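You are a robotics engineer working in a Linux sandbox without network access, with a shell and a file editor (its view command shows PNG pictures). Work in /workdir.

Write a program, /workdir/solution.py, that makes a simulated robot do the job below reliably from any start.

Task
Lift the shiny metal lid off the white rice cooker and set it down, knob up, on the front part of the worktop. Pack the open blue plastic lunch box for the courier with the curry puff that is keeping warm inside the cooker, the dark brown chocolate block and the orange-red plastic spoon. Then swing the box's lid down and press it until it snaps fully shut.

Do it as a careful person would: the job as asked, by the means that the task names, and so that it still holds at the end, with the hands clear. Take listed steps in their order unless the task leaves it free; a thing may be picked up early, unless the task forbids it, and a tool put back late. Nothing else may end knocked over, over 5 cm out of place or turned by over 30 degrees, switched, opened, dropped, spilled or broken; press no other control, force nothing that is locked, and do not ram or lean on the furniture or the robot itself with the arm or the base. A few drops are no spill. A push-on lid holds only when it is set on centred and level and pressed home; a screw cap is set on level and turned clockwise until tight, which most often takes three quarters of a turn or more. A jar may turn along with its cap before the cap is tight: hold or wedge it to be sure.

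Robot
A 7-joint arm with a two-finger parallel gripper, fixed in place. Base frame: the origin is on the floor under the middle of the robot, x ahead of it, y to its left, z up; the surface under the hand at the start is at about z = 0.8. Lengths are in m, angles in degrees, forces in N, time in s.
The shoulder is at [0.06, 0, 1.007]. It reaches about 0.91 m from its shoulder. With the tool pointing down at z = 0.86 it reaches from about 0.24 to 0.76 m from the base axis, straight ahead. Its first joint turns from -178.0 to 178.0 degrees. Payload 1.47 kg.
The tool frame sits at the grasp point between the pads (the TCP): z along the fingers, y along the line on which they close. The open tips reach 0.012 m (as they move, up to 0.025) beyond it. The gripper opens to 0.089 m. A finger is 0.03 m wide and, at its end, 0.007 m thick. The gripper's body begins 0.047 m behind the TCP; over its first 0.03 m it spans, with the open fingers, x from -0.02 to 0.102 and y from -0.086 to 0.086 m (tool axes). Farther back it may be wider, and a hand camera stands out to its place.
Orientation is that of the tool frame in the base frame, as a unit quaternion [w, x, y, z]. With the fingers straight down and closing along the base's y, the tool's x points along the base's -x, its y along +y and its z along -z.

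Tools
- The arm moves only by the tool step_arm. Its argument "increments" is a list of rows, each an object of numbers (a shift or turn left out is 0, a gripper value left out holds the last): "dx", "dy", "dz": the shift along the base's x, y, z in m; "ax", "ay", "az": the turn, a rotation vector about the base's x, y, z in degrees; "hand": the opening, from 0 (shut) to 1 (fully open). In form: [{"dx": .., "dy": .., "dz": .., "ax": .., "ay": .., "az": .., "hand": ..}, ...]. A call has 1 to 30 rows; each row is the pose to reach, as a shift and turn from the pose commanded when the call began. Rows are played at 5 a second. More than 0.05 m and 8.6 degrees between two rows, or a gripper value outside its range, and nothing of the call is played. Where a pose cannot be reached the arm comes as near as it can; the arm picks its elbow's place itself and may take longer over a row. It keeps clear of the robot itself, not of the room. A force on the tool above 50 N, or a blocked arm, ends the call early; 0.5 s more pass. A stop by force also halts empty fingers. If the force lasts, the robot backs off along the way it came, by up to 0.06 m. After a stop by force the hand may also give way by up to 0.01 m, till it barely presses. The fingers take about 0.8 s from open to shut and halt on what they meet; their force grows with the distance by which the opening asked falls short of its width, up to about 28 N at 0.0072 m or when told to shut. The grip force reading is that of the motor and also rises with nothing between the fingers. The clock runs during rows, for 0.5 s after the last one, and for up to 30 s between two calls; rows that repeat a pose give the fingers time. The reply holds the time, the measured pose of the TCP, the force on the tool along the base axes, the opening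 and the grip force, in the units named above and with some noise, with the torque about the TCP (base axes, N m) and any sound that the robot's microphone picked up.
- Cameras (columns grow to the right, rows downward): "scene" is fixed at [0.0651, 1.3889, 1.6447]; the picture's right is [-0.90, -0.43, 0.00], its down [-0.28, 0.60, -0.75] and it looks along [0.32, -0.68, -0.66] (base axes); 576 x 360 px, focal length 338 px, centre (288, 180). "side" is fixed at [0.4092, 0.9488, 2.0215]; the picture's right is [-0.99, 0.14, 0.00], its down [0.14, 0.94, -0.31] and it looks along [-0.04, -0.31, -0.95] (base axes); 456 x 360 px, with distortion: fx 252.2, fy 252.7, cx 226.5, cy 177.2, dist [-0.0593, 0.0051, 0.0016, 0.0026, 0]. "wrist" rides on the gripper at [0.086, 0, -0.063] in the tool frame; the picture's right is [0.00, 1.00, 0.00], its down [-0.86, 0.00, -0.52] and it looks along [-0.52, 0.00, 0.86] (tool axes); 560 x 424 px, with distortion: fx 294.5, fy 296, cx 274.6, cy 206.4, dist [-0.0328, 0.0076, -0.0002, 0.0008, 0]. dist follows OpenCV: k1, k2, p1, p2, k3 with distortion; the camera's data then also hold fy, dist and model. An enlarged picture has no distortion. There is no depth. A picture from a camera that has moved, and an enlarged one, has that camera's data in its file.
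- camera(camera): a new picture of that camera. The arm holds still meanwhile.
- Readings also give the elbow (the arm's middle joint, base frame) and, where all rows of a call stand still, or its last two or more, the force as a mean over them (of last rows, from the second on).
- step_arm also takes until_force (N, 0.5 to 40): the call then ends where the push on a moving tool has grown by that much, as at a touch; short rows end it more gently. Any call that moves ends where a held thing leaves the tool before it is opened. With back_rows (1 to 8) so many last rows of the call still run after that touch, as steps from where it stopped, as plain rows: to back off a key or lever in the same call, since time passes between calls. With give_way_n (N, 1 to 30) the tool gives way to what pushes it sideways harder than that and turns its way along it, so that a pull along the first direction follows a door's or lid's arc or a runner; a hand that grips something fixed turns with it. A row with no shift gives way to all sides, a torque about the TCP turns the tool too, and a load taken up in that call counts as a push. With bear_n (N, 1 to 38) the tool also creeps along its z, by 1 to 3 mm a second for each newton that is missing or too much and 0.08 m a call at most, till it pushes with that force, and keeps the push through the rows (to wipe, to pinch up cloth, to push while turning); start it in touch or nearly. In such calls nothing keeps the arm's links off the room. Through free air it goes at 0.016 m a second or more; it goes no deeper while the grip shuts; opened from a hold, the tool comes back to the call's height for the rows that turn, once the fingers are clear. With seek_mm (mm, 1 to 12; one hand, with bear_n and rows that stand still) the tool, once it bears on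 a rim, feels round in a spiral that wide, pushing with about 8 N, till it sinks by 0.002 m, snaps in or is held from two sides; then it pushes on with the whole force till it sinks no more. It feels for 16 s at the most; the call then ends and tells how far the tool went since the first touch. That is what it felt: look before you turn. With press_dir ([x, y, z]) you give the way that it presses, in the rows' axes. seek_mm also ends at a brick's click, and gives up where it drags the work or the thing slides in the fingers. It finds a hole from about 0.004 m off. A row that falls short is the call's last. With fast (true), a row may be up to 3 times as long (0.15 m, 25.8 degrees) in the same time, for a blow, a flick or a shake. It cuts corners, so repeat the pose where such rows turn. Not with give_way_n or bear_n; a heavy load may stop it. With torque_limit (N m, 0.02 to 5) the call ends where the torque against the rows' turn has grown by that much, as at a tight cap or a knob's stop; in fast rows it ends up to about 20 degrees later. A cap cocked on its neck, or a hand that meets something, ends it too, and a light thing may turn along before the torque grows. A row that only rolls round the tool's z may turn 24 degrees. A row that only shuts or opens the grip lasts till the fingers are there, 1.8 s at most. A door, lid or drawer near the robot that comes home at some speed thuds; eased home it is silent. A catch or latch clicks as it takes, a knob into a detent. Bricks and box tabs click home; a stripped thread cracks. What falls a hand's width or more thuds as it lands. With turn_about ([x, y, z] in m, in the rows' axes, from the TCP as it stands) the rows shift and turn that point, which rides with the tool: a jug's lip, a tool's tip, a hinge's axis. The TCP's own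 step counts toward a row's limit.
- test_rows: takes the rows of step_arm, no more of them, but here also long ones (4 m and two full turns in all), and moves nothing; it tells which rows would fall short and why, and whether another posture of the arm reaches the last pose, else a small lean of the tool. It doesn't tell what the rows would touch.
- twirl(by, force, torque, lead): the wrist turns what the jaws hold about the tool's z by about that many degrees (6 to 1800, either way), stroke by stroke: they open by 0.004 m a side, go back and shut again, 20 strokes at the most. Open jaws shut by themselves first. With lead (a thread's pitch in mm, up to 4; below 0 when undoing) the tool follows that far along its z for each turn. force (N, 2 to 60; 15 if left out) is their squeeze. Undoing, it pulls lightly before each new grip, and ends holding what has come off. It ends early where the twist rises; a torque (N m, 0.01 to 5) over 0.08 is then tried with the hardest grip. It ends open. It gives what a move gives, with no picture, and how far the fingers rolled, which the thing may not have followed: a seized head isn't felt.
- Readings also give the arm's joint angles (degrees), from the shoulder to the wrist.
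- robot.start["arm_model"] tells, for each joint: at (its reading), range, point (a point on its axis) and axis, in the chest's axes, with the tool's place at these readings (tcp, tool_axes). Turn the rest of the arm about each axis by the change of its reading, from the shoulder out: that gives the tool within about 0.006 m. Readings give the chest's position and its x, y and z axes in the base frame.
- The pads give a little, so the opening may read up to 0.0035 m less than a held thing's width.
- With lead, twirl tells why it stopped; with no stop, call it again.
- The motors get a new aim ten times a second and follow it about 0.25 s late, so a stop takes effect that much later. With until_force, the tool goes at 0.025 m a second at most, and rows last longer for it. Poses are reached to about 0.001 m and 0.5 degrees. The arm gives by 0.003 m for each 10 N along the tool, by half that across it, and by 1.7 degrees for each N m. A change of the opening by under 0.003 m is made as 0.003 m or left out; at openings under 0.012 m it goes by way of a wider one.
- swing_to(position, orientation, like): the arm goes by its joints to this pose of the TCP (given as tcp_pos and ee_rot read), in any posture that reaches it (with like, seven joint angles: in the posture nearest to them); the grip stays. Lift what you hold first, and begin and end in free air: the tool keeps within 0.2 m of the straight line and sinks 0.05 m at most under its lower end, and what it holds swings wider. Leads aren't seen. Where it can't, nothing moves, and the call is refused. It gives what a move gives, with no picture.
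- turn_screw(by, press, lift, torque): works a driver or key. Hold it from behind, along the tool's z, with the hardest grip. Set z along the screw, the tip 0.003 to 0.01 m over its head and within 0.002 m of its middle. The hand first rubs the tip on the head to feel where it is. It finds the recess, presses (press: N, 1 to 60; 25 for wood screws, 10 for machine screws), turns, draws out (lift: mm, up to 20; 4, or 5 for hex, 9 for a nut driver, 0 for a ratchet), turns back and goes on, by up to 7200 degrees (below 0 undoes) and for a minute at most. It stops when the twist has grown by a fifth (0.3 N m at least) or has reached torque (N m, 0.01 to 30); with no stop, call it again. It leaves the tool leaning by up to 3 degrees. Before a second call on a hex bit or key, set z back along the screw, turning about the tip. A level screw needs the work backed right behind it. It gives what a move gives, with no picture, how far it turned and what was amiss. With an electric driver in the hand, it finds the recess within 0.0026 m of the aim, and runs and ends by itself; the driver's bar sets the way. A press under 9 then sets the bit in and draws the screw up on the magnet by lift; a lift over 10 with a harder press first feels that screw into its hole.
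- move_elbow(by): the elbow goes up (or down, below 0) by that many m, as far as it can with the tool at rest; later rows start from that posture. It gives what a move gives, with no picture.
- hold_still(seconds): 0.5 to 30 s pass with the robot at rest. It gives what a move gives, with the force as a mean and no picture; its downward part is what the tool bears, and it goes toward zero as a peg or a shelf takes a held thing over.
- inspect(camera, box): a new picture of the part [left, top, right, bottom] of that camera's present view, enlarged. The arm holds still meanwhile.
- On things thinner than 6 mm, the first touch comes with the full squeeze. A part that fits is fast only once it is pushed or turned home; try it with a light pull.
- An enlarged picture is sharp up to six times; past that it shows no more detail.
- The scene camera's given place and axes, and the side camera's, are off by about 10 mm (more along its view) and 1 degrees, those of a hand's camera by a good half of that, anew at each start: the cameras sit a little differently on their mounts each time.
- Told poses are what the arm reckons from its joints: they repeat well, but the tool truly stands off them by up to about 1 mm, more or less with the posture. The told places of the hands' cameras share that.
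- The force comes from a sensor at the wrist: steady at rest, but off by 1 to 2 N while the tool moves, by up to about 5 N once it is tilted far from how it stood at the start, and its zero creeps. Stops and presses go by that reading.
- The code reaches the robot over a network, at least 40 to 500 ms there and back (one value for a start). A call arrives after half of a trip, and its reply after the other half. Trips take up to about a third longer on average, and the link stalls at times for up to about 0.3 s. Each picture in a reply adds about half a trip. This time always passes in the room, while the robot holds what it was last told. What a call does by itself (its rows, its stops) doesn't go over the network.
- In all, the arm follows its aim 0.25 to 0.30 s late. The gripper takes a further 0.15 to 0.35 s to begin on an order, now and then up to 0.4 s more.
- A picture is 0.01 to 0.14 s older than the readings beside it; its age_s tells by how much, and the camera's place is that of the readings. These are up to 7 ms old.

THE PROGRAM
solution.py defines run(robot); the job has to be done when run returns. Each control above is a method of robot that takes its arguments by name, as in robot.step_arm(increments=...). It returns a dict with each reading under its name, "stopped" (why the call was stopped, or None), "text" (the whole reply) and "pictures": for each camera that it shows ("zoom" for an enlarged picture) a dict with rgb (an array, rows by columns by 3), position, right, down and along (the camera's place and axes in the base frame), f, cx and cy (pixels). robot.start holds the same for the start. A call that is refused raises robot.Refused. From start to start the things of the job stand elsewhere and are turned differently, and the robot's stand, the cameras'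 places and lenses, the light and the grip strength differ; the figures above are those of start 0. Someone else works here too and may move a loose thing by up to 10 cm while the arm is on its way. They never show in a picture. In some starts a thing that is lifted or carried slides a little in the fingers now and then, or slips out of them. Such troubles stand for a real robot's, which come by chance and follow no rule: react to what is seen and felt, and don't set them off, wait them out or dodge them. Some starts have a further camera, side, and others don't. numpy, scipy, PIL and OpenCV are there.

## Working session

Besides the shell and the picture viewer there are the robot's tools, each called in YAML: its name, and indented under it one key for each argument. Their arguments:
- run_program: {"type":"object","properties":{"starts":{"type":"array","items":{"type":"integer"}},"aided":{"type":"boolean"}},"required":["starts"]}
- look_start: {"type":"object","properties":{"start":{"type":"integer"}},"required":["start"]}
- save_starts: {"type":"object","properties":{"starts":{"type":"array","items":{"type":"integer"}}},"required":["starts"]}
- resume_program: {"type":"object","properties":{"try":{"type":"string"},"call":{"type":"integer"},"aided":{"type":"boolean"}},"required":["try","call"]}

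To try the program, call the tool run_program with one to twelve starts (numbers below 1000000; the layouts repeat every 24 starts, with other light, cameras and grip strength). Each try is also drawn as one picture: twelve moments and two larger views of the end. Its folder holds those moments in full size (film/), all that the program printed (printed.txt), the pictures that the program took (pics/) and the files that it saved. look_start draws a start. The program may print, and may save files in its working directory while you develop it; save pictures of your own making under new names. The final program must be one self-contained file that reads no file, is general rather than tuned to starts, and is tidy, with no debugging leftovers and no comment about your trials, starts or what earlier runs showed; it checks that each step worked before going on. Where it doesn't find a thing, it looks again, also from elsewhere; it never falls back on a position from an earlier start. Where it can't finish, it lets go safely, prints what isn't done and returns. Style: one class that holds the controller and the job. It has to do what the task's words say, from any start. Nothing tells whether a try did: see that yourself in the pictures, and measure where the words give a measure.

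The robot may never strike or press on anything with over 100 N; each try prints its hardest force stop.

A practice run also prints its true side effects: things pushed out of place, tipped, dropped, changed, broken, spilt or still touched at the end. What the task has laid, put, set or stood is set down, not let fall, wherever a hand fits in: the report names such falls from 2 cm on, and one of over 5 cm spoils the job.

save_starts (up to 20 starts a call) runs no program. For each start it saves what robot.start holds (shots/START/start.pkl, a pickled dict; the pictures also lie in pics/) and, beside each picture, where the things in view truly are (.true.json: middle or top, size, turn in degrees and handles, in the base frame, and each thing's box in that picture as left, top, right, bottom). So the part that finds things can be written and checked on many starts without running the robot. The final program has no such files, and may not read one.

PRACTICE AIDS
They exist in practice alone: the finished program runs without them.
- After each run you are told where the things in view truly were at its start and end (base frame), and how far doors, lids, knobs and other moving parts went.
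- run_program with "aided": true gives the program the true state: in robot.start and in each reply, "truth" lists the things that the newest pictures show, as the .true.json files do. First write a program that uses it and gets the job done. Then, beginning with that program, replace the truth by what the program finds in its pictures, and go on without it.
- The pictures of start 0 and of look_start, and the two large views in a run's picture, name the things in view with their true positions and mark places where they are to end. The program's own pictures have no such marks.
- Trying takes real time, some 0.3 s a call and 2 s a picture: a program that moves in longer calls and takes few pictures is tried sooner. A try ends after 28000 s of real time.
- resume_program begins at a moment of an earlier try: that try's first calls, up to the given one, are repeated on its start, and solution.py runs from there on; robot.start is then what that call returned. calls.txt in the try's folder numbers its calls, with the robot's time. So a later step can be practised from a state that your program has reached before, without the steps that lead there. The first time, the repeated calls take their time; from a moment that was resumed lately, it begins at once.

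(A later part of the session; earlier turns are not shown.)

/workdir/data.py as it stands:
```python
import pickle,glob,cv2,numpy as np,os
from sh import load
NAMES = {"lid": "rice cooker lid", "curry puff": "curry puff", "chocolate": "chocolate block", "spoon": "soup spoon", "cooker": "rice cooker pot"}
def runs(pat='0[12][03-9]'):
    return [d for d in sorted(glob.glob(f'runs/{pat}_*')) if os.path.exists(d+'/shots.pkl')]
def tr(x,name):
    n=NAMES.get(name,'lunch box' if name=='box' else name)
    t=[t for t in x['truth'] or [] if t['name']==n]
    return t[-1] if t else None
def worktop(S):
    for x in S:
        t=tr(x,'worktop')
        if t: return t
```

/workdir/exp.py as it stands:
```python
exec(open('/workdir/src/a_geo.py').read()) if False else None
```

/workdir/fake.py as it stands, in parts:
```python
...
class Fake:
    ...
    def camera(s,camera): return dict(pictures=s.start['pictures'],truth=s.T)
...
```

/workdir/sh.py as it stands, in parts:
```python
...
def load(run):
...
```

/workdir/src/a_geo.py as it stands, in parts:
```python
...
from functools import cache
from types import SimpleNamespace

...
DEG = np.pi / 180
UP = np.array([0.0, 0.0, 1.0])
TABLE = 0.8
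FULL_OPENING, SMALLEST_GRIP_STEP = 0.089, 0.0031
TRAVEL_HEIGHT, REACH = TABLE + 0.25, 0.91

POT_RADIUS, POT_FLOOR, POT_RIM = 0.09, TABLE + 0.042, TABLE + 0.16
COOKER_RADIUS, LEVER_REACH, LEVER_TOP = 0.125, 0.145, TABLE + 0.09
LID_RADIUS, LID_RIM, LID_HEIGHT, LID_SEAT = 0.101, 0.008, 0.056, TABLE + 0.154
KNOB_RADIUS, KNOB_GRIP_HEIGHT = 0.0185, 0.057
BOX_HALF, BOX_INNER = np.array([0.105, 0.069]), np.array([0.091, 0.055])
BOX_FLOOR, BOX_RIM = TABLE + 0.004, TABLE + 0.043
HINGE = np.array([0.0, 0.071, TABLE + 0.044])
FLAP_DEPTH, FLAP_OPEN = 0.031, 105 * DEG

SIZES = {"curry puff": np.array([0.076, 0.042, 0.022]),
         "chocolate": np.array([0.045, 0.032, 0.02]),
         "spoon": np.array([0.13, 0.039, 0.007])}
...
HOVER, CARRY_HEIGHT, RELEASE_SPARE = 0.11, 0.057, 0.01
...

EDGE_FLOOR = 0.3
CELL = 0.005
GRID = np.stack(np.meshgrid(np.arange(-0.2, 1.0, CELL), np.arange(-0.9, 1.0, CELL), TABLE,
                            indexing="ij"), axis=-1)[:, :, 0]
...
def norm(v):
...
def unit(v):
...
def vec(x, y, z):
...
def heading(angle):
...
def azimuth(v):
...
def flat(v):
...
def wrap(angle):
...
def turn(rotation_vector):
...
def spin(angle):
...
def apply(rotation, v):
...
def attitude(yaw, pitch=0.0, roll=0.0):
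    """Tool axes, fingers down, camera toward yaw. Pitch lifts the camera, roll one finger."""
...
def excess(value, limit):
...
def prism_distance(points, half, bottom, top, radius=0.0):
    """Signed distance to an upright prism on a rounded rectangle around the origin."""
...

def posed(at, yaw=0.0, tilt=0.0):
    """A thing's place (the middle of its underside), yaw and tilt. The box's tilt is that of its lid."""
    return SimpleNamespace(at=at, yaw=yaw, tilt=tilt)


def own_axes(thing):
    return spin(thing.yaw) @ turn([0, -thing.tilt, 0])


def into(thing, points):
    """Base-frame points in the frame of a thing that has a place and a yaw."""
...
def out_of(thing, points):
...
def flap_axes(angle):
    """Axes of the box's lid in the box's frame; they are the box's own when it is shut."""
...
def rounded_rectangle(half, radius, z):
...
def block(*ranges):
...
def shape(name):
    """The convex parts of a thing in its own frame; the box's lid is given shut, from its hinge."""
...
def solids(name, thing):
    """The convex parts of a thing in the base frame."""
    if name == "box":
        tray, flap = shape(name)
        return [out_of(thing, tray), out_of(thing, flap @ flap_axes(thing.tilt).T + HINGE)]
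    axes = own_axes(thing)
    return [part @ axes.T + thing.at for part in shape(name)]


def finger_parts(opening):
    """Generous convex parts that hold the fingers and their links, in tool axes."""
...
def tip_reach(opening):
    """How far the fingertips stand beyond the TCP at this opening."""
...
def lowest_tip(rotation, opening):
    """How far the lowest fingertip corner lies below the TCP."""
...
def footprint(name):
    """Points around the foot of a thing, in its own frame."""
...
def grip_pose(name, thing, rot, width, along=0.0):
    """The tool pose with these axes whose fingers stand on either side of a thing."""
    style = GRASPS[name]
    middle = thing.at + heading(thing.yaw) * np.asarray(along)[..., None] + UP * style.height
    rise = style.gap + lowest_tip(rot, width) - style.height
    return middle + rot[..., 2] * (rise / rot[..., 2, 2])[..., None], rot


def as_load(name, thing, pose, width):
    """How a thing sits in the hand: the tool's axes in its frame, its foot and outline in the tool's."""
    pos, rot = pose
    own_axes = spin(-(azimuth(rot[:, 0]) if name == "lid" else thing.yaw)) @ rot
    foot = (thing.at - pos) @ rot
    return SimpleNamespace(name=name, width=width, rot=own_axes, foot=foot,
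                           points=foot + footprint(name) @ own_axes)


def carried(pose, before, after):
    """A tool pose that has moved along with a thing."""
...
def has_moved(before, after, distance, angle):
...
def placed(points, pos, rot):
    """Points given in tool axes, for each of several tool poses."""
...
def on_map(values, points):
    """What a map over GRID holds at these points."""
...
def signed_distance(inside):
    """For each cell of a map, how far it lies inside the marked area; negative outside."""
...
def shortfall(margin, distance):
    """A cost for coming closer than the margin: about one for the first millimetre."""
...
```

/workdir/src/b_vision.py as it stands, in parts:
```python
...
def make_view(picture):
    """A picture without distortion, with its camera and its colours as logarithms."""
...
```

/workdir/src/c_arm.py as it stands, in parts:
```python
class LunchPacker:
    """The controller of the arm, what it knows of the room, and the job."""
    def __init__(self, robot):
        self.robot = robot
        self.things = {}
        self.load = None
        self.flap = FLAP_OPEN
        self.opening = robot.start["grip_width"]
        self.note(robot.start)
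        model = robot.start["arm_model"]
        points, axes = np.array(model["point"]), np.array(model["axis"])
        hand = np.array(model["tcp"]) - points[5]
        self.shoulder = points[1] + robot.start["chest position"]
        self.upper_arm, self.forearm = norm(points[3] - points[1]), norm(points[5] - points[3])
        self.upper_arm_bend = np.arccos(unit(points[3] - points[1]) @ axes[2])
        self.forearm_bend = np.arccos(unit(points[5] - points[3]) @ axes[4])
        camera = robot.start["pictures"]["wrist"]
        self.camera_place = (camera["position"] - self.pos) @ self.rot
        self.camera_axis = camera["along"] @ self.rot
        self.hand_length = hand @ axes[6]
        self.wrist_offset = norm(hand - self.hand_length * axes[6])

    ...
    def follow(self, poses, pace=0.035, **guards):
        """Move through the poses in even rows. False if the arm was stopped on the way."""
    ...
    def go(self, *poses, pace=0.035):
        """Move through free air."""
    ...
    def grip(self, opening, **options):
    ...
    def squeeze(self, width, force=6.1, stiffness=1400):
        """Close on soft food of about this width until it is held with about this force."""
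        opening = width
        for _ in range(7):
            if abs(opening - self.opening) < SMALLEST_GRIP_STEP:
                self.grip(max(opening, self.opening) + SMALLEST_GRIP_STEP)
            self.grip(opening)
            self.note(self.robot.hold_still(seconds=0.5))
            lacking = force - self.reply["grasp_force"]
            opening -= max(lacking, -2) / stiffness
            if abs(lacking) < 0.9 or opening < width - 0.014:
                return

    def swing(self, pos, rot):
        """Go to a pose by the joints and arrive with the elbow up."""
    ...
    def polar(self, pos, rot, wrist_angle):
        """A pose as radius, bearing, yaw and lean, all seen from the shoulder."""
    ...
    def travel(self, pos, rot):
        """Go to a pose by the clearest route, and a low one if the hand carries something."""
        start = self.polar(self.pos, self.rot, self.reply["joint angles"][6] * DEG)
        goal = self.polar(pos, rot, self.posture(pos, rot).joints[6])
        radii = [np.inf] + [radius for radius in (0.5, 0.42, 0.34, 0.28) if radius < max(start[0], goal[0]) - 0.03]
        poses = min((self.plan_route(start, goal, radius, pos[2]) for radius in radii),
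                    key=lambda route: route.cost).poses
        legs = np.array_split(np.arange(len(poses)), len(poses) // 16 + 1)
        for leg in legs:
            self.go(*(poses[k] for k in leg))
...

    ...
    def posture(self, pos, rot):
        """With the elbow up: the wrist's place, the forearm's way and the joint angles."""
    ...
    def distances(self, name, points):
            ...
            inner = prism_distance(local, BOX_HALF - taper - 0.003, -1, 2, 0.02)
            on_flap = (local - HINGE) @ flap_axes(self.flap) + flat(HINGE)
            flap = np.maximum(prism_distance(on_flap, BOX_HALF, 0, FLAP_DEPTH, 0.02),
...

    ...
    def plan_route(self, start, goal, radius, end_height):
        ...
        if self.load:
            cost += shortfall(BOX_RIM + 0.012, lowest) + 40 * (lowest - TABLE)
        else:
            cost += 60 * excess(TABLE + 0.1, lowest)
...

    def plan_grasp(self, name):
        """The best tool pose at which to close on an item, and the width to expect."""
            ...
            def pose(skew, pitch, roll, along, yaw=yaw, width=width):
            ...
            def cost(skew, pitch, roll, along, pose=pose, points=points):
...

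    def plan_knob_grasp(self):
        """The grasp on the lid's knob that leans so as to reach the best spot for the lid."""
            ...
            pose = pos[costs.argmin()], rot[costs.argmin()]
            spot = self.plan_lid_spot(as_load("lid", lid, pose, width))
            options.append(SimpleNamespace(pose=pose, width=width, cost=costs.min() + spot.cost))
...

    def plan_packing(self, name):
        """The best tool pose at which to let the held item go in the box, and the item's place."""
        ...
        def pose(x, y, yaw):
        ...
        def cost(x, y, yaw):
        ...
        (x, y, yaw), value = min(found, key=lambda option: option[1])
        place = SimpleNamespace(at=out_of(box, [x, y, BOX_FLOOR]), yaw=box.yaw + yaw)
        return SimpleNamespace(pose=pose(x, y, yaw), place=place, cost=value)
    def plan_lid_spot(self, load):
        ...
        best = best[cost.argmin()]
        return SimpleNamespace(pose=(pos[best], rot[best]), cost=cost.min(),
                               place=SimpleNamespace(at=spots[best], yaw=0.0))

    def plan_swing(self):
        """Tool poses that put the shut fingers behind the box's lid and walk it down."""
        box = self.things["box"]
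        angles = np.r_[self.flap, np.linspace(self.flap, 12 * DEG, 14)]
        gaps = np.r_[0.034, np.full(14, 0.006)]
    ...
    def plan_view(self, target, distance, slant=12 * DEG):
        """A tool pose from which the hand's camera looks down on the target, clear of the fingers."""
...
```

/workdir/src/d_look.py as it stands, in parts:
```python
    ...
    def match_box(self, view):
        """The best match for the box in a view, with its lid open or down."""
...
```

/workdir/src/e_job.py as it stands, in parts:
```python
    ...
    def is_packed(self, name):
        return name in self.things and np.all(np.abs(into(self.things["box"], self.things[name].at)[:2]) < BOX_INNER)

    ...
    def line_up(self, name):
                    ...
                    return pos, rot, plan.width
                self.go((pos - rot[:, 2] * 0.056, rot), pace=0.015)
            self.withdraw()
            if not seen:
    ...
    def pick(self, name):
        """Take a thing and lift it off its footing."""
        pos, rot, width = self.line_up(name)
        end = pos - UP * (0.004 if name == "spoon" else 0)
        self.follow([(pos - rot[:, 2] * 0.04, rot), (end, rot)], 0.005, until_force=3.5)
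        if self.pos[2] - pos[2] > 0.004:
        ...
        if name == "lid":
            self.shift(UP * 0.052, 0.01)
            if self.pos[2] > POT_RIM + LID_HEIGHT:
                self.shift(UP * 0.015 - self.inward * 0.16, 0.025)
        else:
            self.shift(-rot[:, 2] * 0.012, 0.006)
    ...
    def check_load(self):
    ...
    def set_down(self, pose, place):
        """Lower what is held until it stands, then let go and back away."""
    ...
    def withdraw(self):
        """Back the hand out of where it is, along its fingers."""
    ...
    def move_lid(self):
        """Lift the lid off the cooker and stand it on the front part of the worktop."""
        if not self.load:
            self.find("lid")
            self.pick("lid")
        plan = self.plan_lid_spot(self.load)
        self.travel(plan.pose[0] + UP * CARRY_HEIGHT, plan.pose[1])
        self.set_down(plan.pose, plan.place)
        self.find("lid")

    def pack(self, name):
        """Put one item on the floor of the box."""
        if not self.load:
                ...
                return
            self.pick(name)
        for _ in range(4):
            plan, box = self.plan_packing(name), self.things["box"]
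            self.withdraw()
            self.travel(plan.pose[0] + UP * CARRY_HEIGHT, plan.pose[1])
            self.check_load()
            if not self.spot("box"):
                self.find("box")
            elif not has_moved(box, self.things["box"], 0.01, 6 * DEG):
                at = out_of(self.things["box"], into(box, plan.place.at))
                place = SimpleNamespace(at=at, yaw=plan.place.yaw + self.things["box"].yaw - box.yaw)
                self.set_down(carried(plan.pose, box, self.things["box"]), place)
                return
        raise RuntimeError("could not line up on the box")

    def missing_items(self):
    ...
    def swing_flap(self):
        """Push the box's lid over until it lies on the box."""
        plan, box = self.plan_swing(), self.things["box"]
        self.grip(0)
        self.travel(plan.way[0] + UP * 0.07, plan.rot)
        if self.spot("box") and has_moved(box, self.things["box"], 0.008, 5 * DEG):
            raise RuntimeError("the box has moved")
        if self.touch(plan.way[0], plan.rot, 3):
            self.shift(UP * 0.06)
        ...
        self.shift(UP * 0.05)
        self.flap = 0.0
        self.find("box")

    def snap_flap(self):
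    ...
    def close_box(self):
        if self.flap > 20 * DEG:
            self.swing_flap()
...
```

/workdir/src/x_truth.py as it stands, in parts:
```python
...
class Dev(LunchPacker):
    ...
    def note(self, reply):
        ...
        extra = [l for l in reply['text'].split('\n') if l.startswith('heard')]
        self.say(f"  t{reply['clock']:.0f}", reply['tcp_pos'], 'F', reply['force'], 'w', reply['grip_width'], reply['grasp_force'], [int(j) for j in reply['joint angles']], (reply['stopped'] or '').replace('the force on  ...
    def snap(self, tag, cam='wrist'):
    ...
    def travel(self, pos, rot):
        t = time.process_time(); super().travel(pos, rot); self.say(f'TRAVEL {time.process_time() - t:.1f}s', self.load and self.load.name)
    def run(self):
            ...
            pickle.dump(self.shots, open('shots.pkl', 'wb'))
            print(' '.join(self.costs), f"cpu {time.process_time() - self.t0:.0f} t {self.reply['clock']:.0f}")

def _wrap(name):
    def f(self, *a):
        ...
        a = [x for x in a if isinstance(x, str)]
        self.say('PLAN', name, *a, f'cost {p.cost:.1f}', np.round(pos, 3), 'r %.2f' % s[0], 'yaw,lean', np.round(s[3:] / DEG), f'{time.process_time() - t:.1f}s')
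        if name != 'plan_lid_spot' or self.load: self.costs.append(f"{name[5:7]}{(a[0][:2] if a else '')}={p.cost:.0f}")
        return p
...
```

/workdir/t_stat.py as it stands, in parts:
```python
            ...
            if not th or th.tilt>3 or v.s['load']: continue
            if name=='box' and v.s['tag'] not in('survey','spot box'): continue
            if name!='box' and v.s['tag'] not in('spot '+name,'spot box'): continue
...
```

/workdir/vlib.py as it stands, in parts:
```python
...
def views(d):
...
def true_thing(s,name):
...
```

View /workdir/v/a.png

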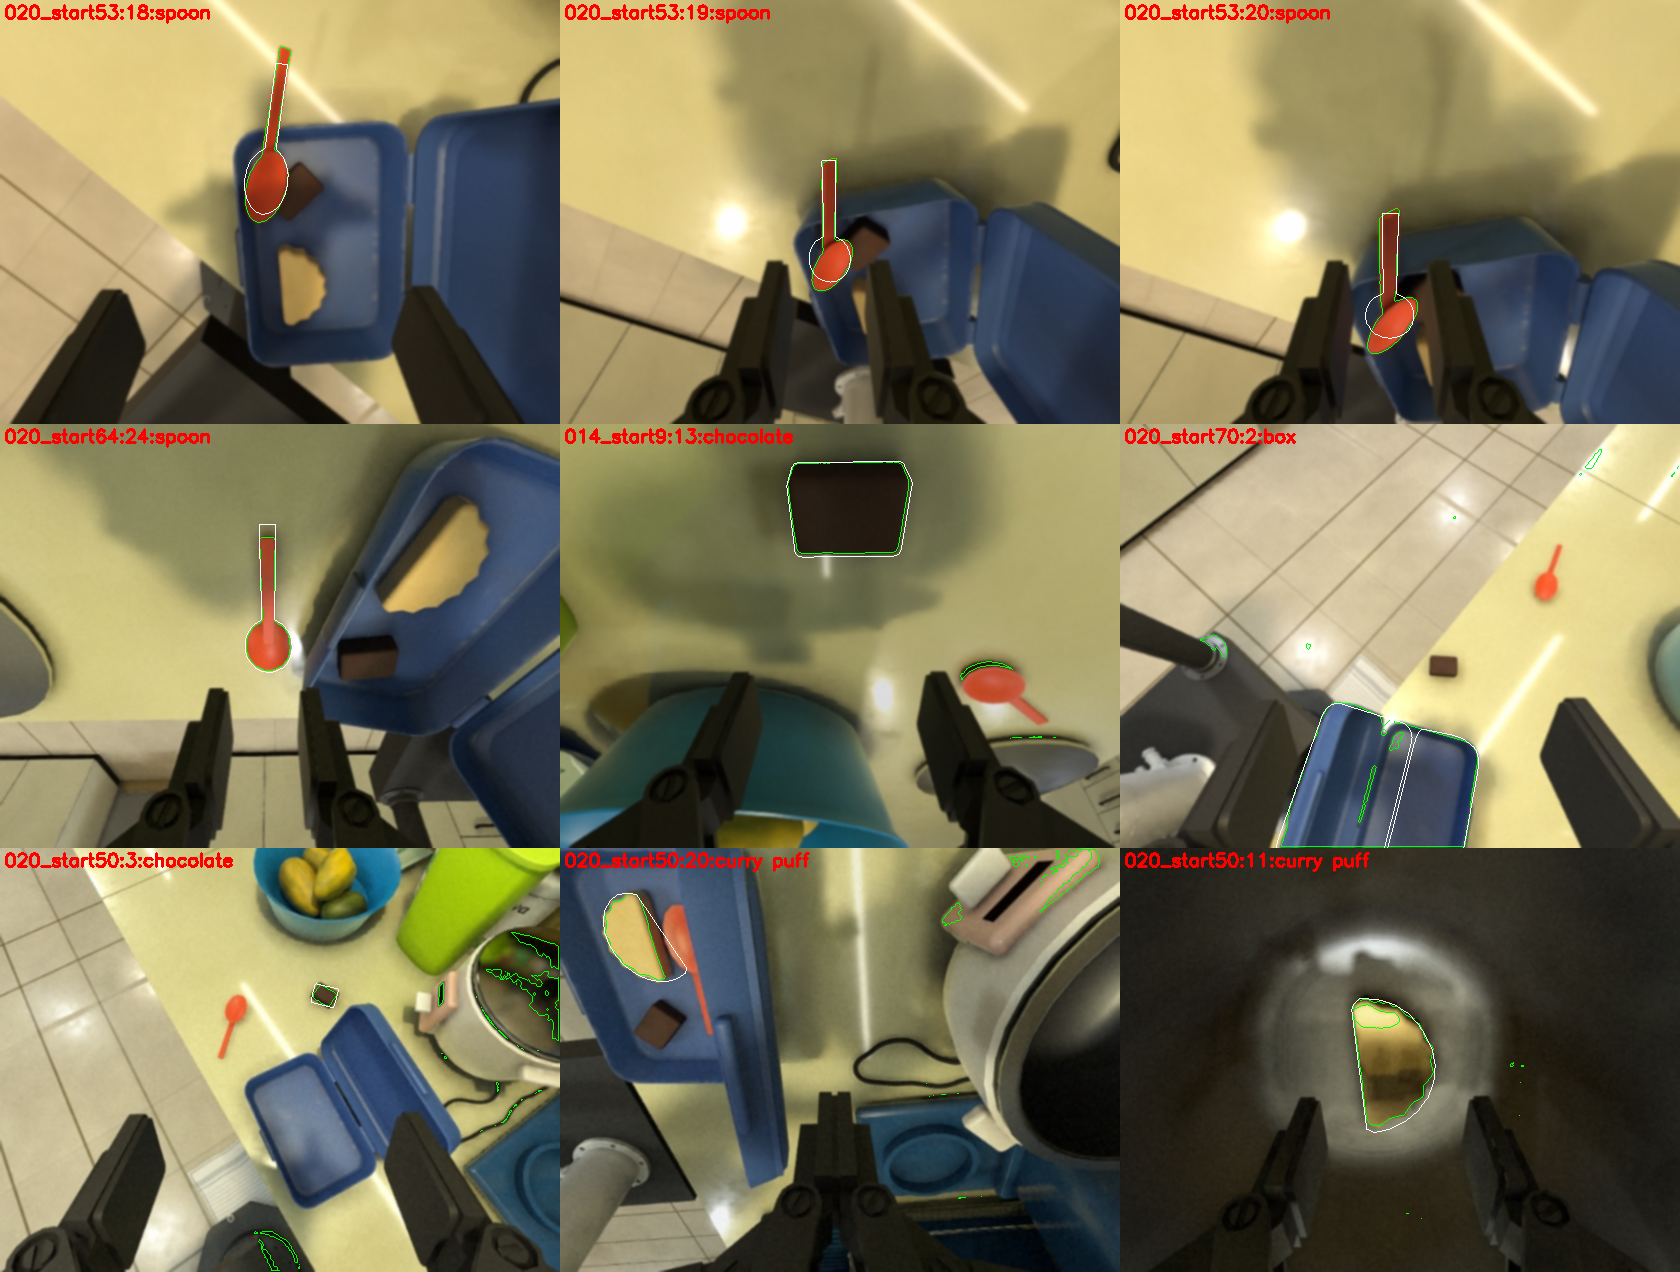

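```bash
cd /workdir; cat > t_rot.py <<'E'
from vlib import *
exec('class L:\n'+open('src/d_look.py').read())
E=pickle.load(open('mounts.pkl','rb'))
out={0:[],1:[]}
for d in [d for d in E if '020' in d]:
    V=views(d); l=L(); l.shoulder=np.array([0.06,0,1.007]); l.things={}
    line=d[5:]
    for mode in(0,1):
        line+=' |'
        for v in V:
            if v.s['tag'] not in('survey','start'): continue
            if mode:
                r=make_view(v.s['pic']); v.eye=r.eye+r.axes@E[d][:3]; v.axes=r.axes@turn(E[d][3:])
            m=l.match_box(v); t=true_thing(v.s,'box')
            if m and t and m.shown>0.7 and m.score>0.85:
                e=(m.at-t.at)[:2]*1000; out[mode].append(norm(e)); line+=f" {e[0]:.0f},{e[1]:.0f}"
    print(line)
for k in out: print(np.percentile(out[k],[50,90,100]))
E
python3 t_rot.py
```

```text
020_start50 | -3,-6 -4,3 -3,3 1,3 | -2,-1 -1,0 -1,0 -0,0
020_start52 | 1,3 3,0 | 0,1 1,1
020_start53 | -1,-3 -1,5 1,3 3,2 | -0,0 0,1 0,0 -0,1
020_start56 | -3,-3 2,-3 -4,-3 -5,-0 | -1,-1 0,-0 -1,-1 -1,-1
020_start58 | -4,-1 4,1 5,-4 | -1,-2 1,-1 2,-1
020_start61 | -3,-3 -1,2 -0,-2 | -1,-1 -2,-0 -2,-1
020_start64 | -3,-1 -1,5 0,3 3,2 | -0,0 1,0 1,0 1,1
020_start65 | -5,3 4,0 2,5 2,-0 -1,-2 | -0,3 -0,0 -1,2 -2,1 -2,1
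020_start67 | -0,1 2,0 -1,-1 | -0,1 0,1 0,1
020_start70 | 2,1 3,-1 -1,-3 | -0,2 -0,1 -0,-0
020_start71 | -2,-1 2,3 | -0,-2 2,-0
[3.29708466 5.31406397 6.52690555]
[1.12837049 2.38263481 2.76934076]
```

```bash
cd /workdir; cp -r src src_v2; cat > src/b_vision.py <<'E'


# ------------------------------------------------------------------ vision

def make_view(picture, tool):
    """A picture without distortion and with its colours as logarithms, its camera and the tool's pose."""
    lens = np.array([[picture["f"], 0, picture["cx"]], [0, picture.get("fy", picture["f"]), picture["cy"]], [0, 0, 1]])
    maps = cv2.initUndistortRectifyMap(lens, np.asarray(picture.get("dist", np.zeros(5)), float), None, lens,
                                       picture["rgb"].shape[1::-1], cv2.CV_32FC1)
    rgb = cv2.remap(picture["rgb"].astype(np.float32), *maps, cv2.INTER_LINEAR, borderMode=cv2.BORDER_REPLICATE)
    return SimpleNamespace(rgb=rgb, logs=np.log(cv2.GaussianBlur(rgb, (0, 0), 0.9) + 4), lens=lens, tool=tool,
                           eye=np.array(picture["position"]),
                           axes=np.column_stack([picture[axis] for axis in ("right", "down", "along")]))


def remounted(view, shift, twist=(0, 0, 0)):
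    """The view with its camera shifted, and then turned about the TCP, both in tool axes."""
    pos, rot = view.tool
    twist = turn(rot @ twist)
    return SimpleNamespace(**{**vars(view), "eye": pos + twist @ (view.eye + rot @ shift - pos),
                              "axes": twist @ view.axes})


def project(view, points):
    seen = (points - view.eye) @ view.axes @ view.lens.T
    return seen[..., :2] / np.maximum(seen[..., 2:], 1e-3)


def cast(view, pixel, height):
    """The point at this height that a pixel shows."""
    ray = view.axes @ np.linalg.solve(view.lens, np.r_[pixel, 1])
    return view.eye + ray * (height - view.eye[2]) / min(ray[2], -1e-3)


def sample(view, image, points):
    """What an image in the view's pixels holds at a sheet of points; zero outside the picture."""
    pixels = np.clip(project(view, points), -9, 9999).astype(np.float32)
    return cv2.remap(image.astype(np.float32), pixels[..., 0], pixels[..., 1], cv2.INTER_LINEAR)


def silhouette(view, parts):
    """The pixels that these convex parts cover."""
    mask = np.zeros(view.rgb.shape[:2], np.uint8)
    for part in parts:
        part = part[(part - view.eye) @ view.axes[:, 2] > 0.005]
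        if len(part):
            corners = np.rint(np.clip(project(view, part), -8000, 8000) * 8).astype(np.int32)
            cv2.fillConvexPoly(mask, cv2.convexHull(corners), 1, shift=3)
    return mask > 0


def outside(view, parts, pixels):
    """How far each pixel reaches outside the silhouette of these convex parts; negative inside."""
    distances = []
    for part in parts:
        corners = project(view, part)
        hull = corners[cv2.convexHull(corners.astype(np.float32), returnPoints=False)[:, 0]]
        normals = unit((np.roll(hull, -1, axis=0) - hull)[:, ::-1] * [1, -1]).T
        distances.append((pixels @ normals - (corners @ normals).max(axis=0)).max(axis=1))
    return np.min(distances, axis=0) + 0.5


def grown(mask, *steps):
    """A mask grown by each number of pixels in turn, or shrunk where that is below zero."""
    for step in steps:
        disc = cv2.getStructuringElement(cv2.MORPH_ELLIPSE, (2 * abs(step) + 1,) * 2)
        mask = (cv2.dilate if step > 0 else cv2.erode)(mask.astype(np.uint8), disc) > 0
    return mask


def contours(mask):
    return cv2.findContours(mask.astype(np.uint8), cv2.RETR_EXTERNAL, cv2.CHAIN_APPROX_NONE)[0]


def border(mask, hidden, most=120):
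    """Pixels spread along the visible part of a mask's outer border."""
    pixels = np.vstack([np.zeros((0, 1, 2), int), *contours(mask)])[:, 0]
    pixels = pixels[~grown(hidden, 2)[pixels[:, 1], pixels[:, 0]]]
    return pixels[::len(pixels) // most + 1]


def blobs(mask, least):
    """The connected patches of a mask with at least so many pixels, holes filled, and their middles."""
    for contour in contours(grown(mask, 2, -3, 1)):
        if cv2.contourArea(contour) >= least:
            blob = cv2.drawContours(np.zeros(mask.shape, np.uint8), [contour], 0, 1, cv2.FILLED) > 0
            yield blob, np.argwhere(blob).mean(axis=0)[::-1]


def trimmed(view, blob):
    """A blob with its border moved to where the colour is halfway between its own and its surroundings'."""
    core, near = grown(blob, -1), grown(blob, 3)
    gaps = []
    for region in (core, ~near):
        weight = region.astype(np.float32)
        mean = cv2.blur(view.rgb * weight[..., None], (11, 11)) / (cv2.blur(weight, (11, 11))[..., None] + 1e-6)
        gaps.append(norm(view.rgb - mean))
    return grown(core | (near & (gaps[0] < gaps[1])), 1, -1)


def worktop_tint(views):
    """Red and blue against green for the worktop, the commonest pale yellow in these views."""
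    logs = np.vstack([view.logs[::3, ::3].reshape(-1, 3) for view in views])
    tints = logs[:, ::2] - logs[:, 1:2]
    pale = (logs[:, 1] > np.log(110)) & (logs.max(axis=1) < np.log(250)) & (np.abs(tints[:, 0] - 0.04) < 0.2)
    tints = tints[pale & (np.abs(tints[:, 1] + 0.35) < 0.45)]
    if len(tints) < 500:
        raise RuntimeError("cannot see the worktop")
    return np.median(tints[tints[:, 1] < np.mean(np.percentile(tints[:, 1], [10, 95]))], axis=0)


def colour_masks(view, tint):
    """The pixels that have the colour of each kind of thing, judged against the worktop's."""
    red, blue = np.moveaxis(view.logs[..., ::2] - view.logs[..., 1:2] - tint, -1, 0)
    light = view.logs[..., 1] - np.log(60)
    golden = (red < 0.33) & (light > -0.6) & (blue < 0.33 * light - 0.12)
    pale = (np.abs(red + 0.02) < 0.14) & (np.abs(blue - 0.12) < 0.32) & (light > 0)
    masks = {
        "box": (blue + 0.6 * red > 0.33) & (red < -0.04) & (light > -1) & (light < 1.3),
        "spoon": (red > 0.3) & (red + 0.5 * light > 0.5),
        "chocolate": (red - 0.15 * light > 0.09) & (red + 0.5 * light < 0.5) & (light < 0.4) & ~golden,
        "curry puff": golden & (red - 0.5 * blue > 0.11),
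        "yellow": golden & (blue < 0.1 * light - 0.03) & (red > -0.15),
        "worktop": pale & (blue + 0.8 * red < 0.075),
        "floor": pale & (blue + 0.8 * red > 0.1) & (light > 0.5) & (view.logs.min(axis=-1) < np.log(205)),
        "pale": pale,
        "dull": (np.abs(red) < 0.25) & (np.abs(blue - 0.05) < 0.4)}
    return {kind: mask & ~view.hidden for kind, mask in masks.items()}


def robust_fit(misfit, starts, keep=3):
    """The numbers that make a misfit in pixels smallest, stray pixels aside, from the best of the starts."""
    for loss in ("soft_l1", "cauchy"):
        fits = [least_squares(misfit, start, loss=loss, xtol=1e-4, ftol=1e-3, max_nfev=20) for start in starts]
        starts = [fit.x for fit in sorted(fits, key=lambda fit: fit.cost)[:keep]]
    return starts[0]


def mount_shift(views):
    """How far the hand's camera sits off its told place, in tool axes, going by the open fingers."""
    view, brightest = views[0], np.max([view.logs.mean(axis=-1) for view in views], axis=0)
    y, tip = FULL_OPENING / 2, tip_reach(FULL_OPENING) - 0.0003
    pad = np.vstack([block((-0.0146, 0.0146), (y + 0.0004, y + 0.0077), tip),
                     block((-0.0146, 0.0146), (y + 0.0004, y + 0.0098), tip - 0.04)])
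    pads = [placed(pad * [1, side, 1], *view.tool) for side in (1, -1)]
    rows, pixels = np.indices(brightest.shape)[0], []
    for pad in pads:
        expected = silhouette(view, [pad])
        labels = ndimage.label(grown(brightest < np.percentile(brightest[expected], 25) + 0.8, -2, 2))[0]
        finger = labels == np.bincount(labels[expected & (labels > 0)], minlength=1).argmax()
        pixels.append(border(finger, rows > rows[finger].min() + 95))

    def misfit(shift):
        return outside(remounted(view, shift / 1000), pads, np.vstack(pixels))

    if min(map(len, pixels)) > 40:
        shift = robust_fit(misfit, [np.zeros(3)])
        if np.median(np.abs(misfit(shift))) < 1.5 and norm(shift) < 30:
            return shift / 1000
    raise RuntimeError("cannot make out the fingers")


def mount_twist(matches):
    """The turn of the hand's camera at which several views of the box agree, and the box's pose."""
    def box(x):
        return posed(matches[0].at + vec(x[0], x[1], 0) / 1000, matches[0].yaw + x[2] * DEG, matches[0].tilt)

    def misfit(x):
        return np.concatenate([5 * x[3:]] + [outside(remounted(match.view, np.zeros(3), x[3:] * DEG),
                                                     solids("box", box(x)), match.pixels) for match in matches])

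    best = robust_fit(misfit, [np.zeros(6)])
    return best[3:] * DEG, box(best)


def scored(found, view, name, blob, hidden):
    """A thing's pose with how well it covers a blob, and how much of it is in view."""
    parts = solids(name, found)
    model = silhouette(view, parts) & ~hidden
    found.score = np.sum(model & (blob | view.masks[name])) / max(np.sum(model | (blob & ~hidden)), 1)
    found.shown = np.mean(sample(view, ~hidden, np.vstack(parts)[None]))
    found.view, found.pixels = view, border(blob, hidden)
    return found


def fit_level(view, name, blob, hidden, guesses):
    """Slide and turn a thing from the guesses until its silhouette matches a blob."""
    pixels = border(blob, hidden)
    if len(pixels) < 20:
        return None

    def thing(x):
        return posed(vec(x[0] / 1000, x[1] / 1000, guesses[0].at[2]), x[2] * DEG, guesses[0].tilt)

    best = robust_fit(lambda x: outside(view, solids(name, thing(x)), pixels),
                      [np.r_[guess.at[:2] * 1000, guess.yaw / DEG] for guess in guesses])
    return scored(thing(best), view, name, blob, hidden)


def fit_propped(level, blob, earlier):
    """Fit a spoon that lies on other things, also to earlier matches of it from elsewhere."""
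    sight = level.view.eye - level.at

    def spoon(x):
        return posed(level.at + (vec(x[0], x[1], 0) + sight / sight[2] * abs(x[2])) / 1000, *(x[3:] * DEG))

    def misfit(x):
        parts = solids("spoon", spoon(x))
        return np.concatenate([x[4:] / 12] + [outside(match.view, parts, match.pixels) for match in [level] + earlier])

    best = robust_fit(misfit, [[0, 0, 25, level.yaw / DEG, tilt, roll] for tilt in (-25, 0, 25) for roll in (-25, 25)])
    return scored(spoon(best), level.view, "spoon", blob, level.view.hidden)


def best_of(matches):
    return max(filter(None, matches), key=lambda match: match.score * min(match.shown + 0.3, 1), default=None)


def is_plain(match):
    return match is not None and match.score > 0.68 and match.shown > 0.5


def circle_scores(views, sheet, radius):
    """For each point of a level sheet, how much of a circle around it runs along edges in the views."""
    radius /= sheet[1, 0, 0] - sheet[0, 0, 0]
    steps = np.arange(-int(radius) - 3, int(radius) + 4)
    offsets = steps[:, None] + 1j * steps
    band = np.exp(-(np.abs(offsets) - radius) ** 2)
    edges, shown = 0, 0
    for view in views:
        top, visible = sample(view, view.logs, sheet), grown(sample(view, ~view.hidden, sheet) > 0.99, -2)
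        slopes = ((cv2.Sobel(top, -1, 0, 1) + 1j * cv2.Sobel(top, -1, 1, 0)) ** 2).sum(axis=-1)
        edges, shown = edges + visible * slopes / (np.abs(slopes) + 0.3), shown + visible
    return (fftconvolve(edges, band * np.exp(-2j * np.angle(offsets)), "same").real
            / np.maximum(fftconvolve(shown, band, "same"), 0.6 * len(views) ** 0.5 * band.sum()))


def peak(scores):
    return np.unravel_index(scores.argmax(), scores.shape)


def patch(centre, reach, cell=0.001):
    steps = np.arange(-reach, reach, cell)
    return centre + vec(steps[:, None], steps, 0)


def votes(views, masks, height=TABLE):
    """A map of how many of the views show their mask at this height."""
    return sum(sample(view, mask, flat(GRID) + UP * height) for view, mask in zip(views, masks))


def metal_discs(views, foot):
    """A map of how well the views show a dull disc of the lid's size that stands at this height."""
    dull, shown = (ndimage.uniform_filter(votes(views, masks, foot + LID_RIM), 28)
                   for masks in ([view.masks["dull"] for view in views], [~view.hidden for view in views]))
    return (circle_scores(views, flat(GRID) + UP * (foot + LID_RIM), LID_RADIUS)
            * np.clip(2 * dull / (shown + 0.01) - 0.4, 0, 1))


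def fit_lid(view, near):
    """The upright lid near this place, scored by how well its knob and its rim both show."""
    sheet = patch(near, LID_RADIUS + 0.04)
    knob = circle_scores([view], sheet + UP * (LID_HEIGHT - 0.002), KNOB_RADIUS - 0.0015)
    rim = circle_scores([view], sheet + UP * LID_RIM, LID_RADIUS)
    best = peak((knob + 0.5 * rim) * (norm(sheet - near) < 0.04))
    found = posed(sheet[best])
    found.score, found.shown = min(1.25 * knob[best], 2.2 * rim[best]), 1.0
    return found


def front_edge(views):
    """The direction into the worktop and the offset of the line that best parts it from the floor."""
    top, floor = (votes(views, [view.masks[kind] for view in views])[::2, ::2] for kind in ("worktop", "floor"))
    seen = top + floor > 0.5
    points, sides = GRID[::2, ::2][seen], np.sign(top - floor)[seen]
    options = []
    for inward in heading(np.arange(360) * DEG):
        behind = np.cumsum(np.bincount(((points @ inward + 1.5) / CELL).astype(int), sides))
        options.append((behind.min(), inward, (behind.argmin() + 1) * CELL - 1.5))
    return min(options, key=lambda option: option[0])[1:]
E
cat > src/d_look.py <<'E'

    # ----------------------------------------------------------- looking

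    def take_picture(self):
        return make_view(self.robot.camera(camera="wrist")["pictures"]["wrist"], (self.pos, self.rot))

    def develop(self, view):
        """A view with its camera's true place, the pixels that the hand hides and its colour masks."""
        view = remounted(view, *self.mount)
        view.hidden = silhouette(view, [placed(part, *view.tool) for part in finger_parts(self.reply["grip_width"])])
        view.hidden[[0, -1]] = view.hidden[:, [0, -1]] = True
        view.masks = colour_masks(view, self.tint)
        return view

    def look(self):
        return self.develop(self.take_picture())

    def depth(self, points):
        """How far points lie behind the worktop's front edge."""
        return points @ self.inward - self.edge

    def footing(self, view, pixel, height):
        """The place on the pot's floor, the box's floor or the worktop under a thing seen at this pixel."""
        in_pot, in_box, on_table = (cast(view, pixel, floor + height) - UP * height
                                    for floor in (POT_FLOOR, BOX_FLOOR, TABLE))
        if "cooker" in self.things and norm(flat(in_pot - self.things["cooker"].at)) < POT_RADIUS:
            return in_pot
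        return in_box if np.all(np.abs(into(self.things["box"], in_box)[:2]) < BOX_HALF) else on_table

    def match_item(self, view, name):
        """The best match for an item among the patches of its colour that lie in the open or in the pot."""
        hidden = view.hidden | (grown(view.masks["spoon"], 2) & (name != "spoon"))
        open_ground = view.masks["pale"] | view.masks["box"] | hidden
        yaws = np.arange(0, np.pi if name == "chocolate" else 2 * np.pi, np.pi / 4)
        matches = []
        for kind in (name, "yellow") if name == "curry puff" else (name,):
            for blob, middle in blobs(view.masks[kind] & ~hidden, 40):
                at = self.footing(view, middle, SIZES[name][2] / 2)
                size = blob.sum() / max(silhouette(view, solids(name, posed(at))).sum(), 1)
                if not 0.25 < size < 3 or norm(at - self.shoulder) > REACH or self.depth(at) < -0.02:
                    continue
                if at[2] > BOX_RIM - 0.02 or (kind == name and open_ground[grown(blob, 7) & ~grown(blob, 4)].mean() > 0.45):
                    blob = trimmed(view, blob)
                    level = fit_level(view, name, blob, hidden, [posed(at, yaw) for yaw in yaws])
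                    matches.append(level)
                    if name == "spoon" and level and level.score < 0.88 and level.shown > 0.8:
                        matches.append(self.match_propped(level, blob))
        return best_of(matches)

    def match_propped(self, level, blob):
        """The spoon lying on other things, if that explains the blob clearly better than lying level."""
        before = self.things.get("spoon")
        propped = fit_propped(level, blob, [before]) if hasattr(before, "view") else None
        if not propped or propped.score < 0.82:
            propped = fit_propped(level, blob, [])
        return propped if propped.score > level.score + 0.05 and propped.at[2] > level.at[2] + 0.008 else None

    def match_box(self, view):
        """The best match for the box, with its lid open or down."""
        matches = []
        for blob, middle in blobs(grown(view.masks["box"], 3, -3), 2500):
            at = cast(view, middle, BOX_RIM) - UP * (BOX_RIM - TABLE)
            guesses = [posed(at - heading(yaw + np.pi / 2) * 0.05, yaw, FLAP_OPEN) for yaw in np.arange(12) * np.pi / 6]
            matches.append(fit_level(view, "box", blob, view.hidden, guesses))
            if "box" in self.things:
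                matches.append(fit_level(view, "box", blob, view.hidden, [posed(at, self.things["box"].yaw, FLAP_AJAR)]))
        return best_of(matches)

    def match_lid(self, view):
        """The best match for the upright lid, on the cooker or on the worktop."""
        on_cooker = norm(flat(GRID - self.things["cooker"].at)) < 0.12
        places = [flat(GRID[peak(metal_discs([view], foot) * allowed)]) + UP * foot
                  for foot, allowed in ((LID_SEAT, on_cooker), (TABLE, ~on_cooker))]
        return best_of([fit_lid(view, place) for place in places])

    def spot(self, name, view=None):
        """Look for a thing and note its pose. False if it is not in plain view."""
        view = view or self.look()
        if name == "curry puff":
            sheet = patch(flat(self.things["cooker"].at) + UP * POT_RIM, POT_RADIUS + 0.11, 0.0015)
            rim = circle_scores([view], sheet, POT_RADIUS)
            if rim.max() > 0.8:
                self.things["cooker"] = posed(sheet[peak(rim)])
        match = (self.match_item(view, name) if name in SIZES
                 else self.match_box(view) if name == "box" else self.match_lid(view))
        if not is_plain(match):
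            return False
        if name == "chocolate" and name in self.things:
            match.yaw = self.things[name].yaw + wrap(2 * (match.yaw - self.things[name].yaw)) / 2
        self.things[name] = match
        return True

    def box_is_in_place(self):
        """Whether the box, seen from close by, stands where it was."""
        view, box = self.look(), self.things["box"]
        blue = grown(view.masks["box"], -2, 2)
        wider = [part[:, None] + block(*[(-0.008, 0.008)] * 3) for part in solids("box", box)]
        allowed = silhouette(view, [part.reshape(-1, 3) for part in wider])
        tray = silhouette(view, [out_of(box, rounded_rectangle(BOX_INNER, 0.02, BOX_RIM))]) & ~view.hidden
        strays = sum(np.sum(blob & ~allowed) for blob, _ in blobs(blue, 2500) if np.any(blob & allowed))
        return strays < 1200 and np.sum(tray & blue) >= 0.3 * np.sum(tray)

    def search_places(self, name):
        """Places at which to look for a thing: where it was last, around the box, then all along the worktop."""
        box = self.things["box"]
        last = self.things[name].at if name in self.things else self.last_places.get(name, box.at)
        free = GRID[(self.headroom > 0.05) & (np.abs(self.depth(GRID) - 0.2) < 0.1) & (norm(GRID - self.shoulder) < 0.72)]
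        places = [last]
        for place in [box.at, out_of(box, [0, 0.22, TABLE])] + list(free[np.argsort(norm(free - last))][::7]):
            if norm(flat(np.array(places) - place)).min() > 0.17 and on_map(self.headroom, place) > 0:
                places.append(place)
        return places

    def find(self, name):
        """Look down on a thing; where it does not show, look elsewhere and from higher up."""
        if not self.load and self.opening < FULL_OPENING:
            self.grip(FULL_OPENING)
        places = self.search_places(name)
        near = 0.33 if name in ("box", "curry puff") else 0.26
        for place, distance in [(places[0], near)] + [(place, 0.42) for place in places]:
            self.travel(*self.plan_view(place, distance))
            if self.spot(name):
                return
        raise RuntimeError(f"cannot find the {name}")

    def look_around(self, bearing, height, attitudes):
        """Pictures from one place high over the worktop, with the hand at each yaw and pitch."""
        eye, pictures = flat(self.shoulder) + heading(bearing) * 0.38 + UP * height, []
        for yaw, pitch in attitudes:
            rot = attitude(bearing + yaw * DEG, pitch * DEG)
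            self.swing(eye - rot @ self.camera_place, rot)
            pictures.append(self.take_picture())
        return pictures

    def middle_bearing(self, pictures):
        """The bearing halfway between the box and the bare worktop within reach."""
        self.tint = worktop_tint(pictures)
        views = [self.develop(picture) for picture in pictures]
        ways = GRID - self.shoulder
        total = 1e-3 * unit(self.pos - self.shoulder)
        for kind in ("box", "worktop"):
            cells = (votes(views, [grown(view.masks[kind], -4) for view in views]) > 0.5) & (norm(ways) < 0.7)
            total += unit(flat(ways[cells].sum(axis=0))) * min(cells.sum() / 200, 1)
        return azimuth(total)

    def calibrate(self, pictures):
        """Find how the hand's camera truly sits, and with it the box. Gives the corrected views."""
        self.tint, self.mount = worktop_tint(pictures), [mount_shift(pictures), np.zeros(3)]
        matches = [self.match_box(self.develop(picture)) for picture in pictures]
        best = best_of(matches)
        if not is_plain(best):
            raise RuntimeError("cannot find the box")
        agreeing = [match for match in matches if is_plain(match) and not has_moved(best, match, 0.02, 8 * DEG)]
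        self.mount[1], self.things["box"] = mount_twist(agreeing)
        return [self.develop(picture) for picture in pictures]

    def map_clutter(self, views):
        """Map how far each place is from unknown things: on the worktop, and a hand's width over it."""
        known = [part for name in self.things.keys() - {"lid", "cooker"} for part in solids(name, self.things[name])]
        clear = [view.masks["pale"] | (grown(silhouette(view, known), 7) & ~view.hidden) for view in views]
        from_cooker = flat(GRID - self.things["cooker"].at)
        cooker = norm(from_cooker) < np.where(from_cooker @ self.inward < -0.03, LEVER_REACH + 0.025, COOKER_RADIUS)
        maps = []
        for height in (TABLE, TABLE + 0.06):
            bare = votes(views, clear, height) > 0.3 * votes(views, [~view.hidden for view in views], height)
            maps.append(signed_distance(grown(bare | cooker | (self.depth(GRID) < 0.02), 2, -2)))
        self.room, self.headroom = maps

    def find_cooker(self, views):
        """Take a close look at the likeliest metal discs in the views until one is the cooker's lid."""
        discs = metal_discs(views, LID_SEAT) * (self.depth(GRID) > 0.1) * (norm(GRID - self.shoulder) < REACH)
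        while discs.max() > 0.4:
            at = flat(GRID[peak(discs)]) + UP * LID_SEAT
            self.things["cooker"] = posed(at)
            self.map_clutter(views)
            self.travel(*self.plan_view(at, 0.28))
            if self.spot("lid"):
                self.things["cooker"] = posed(self.things["lid"].at)
                return self.map_clutter(views)
            discs[norm(flat(GRID - at)) < 0.08] = 0
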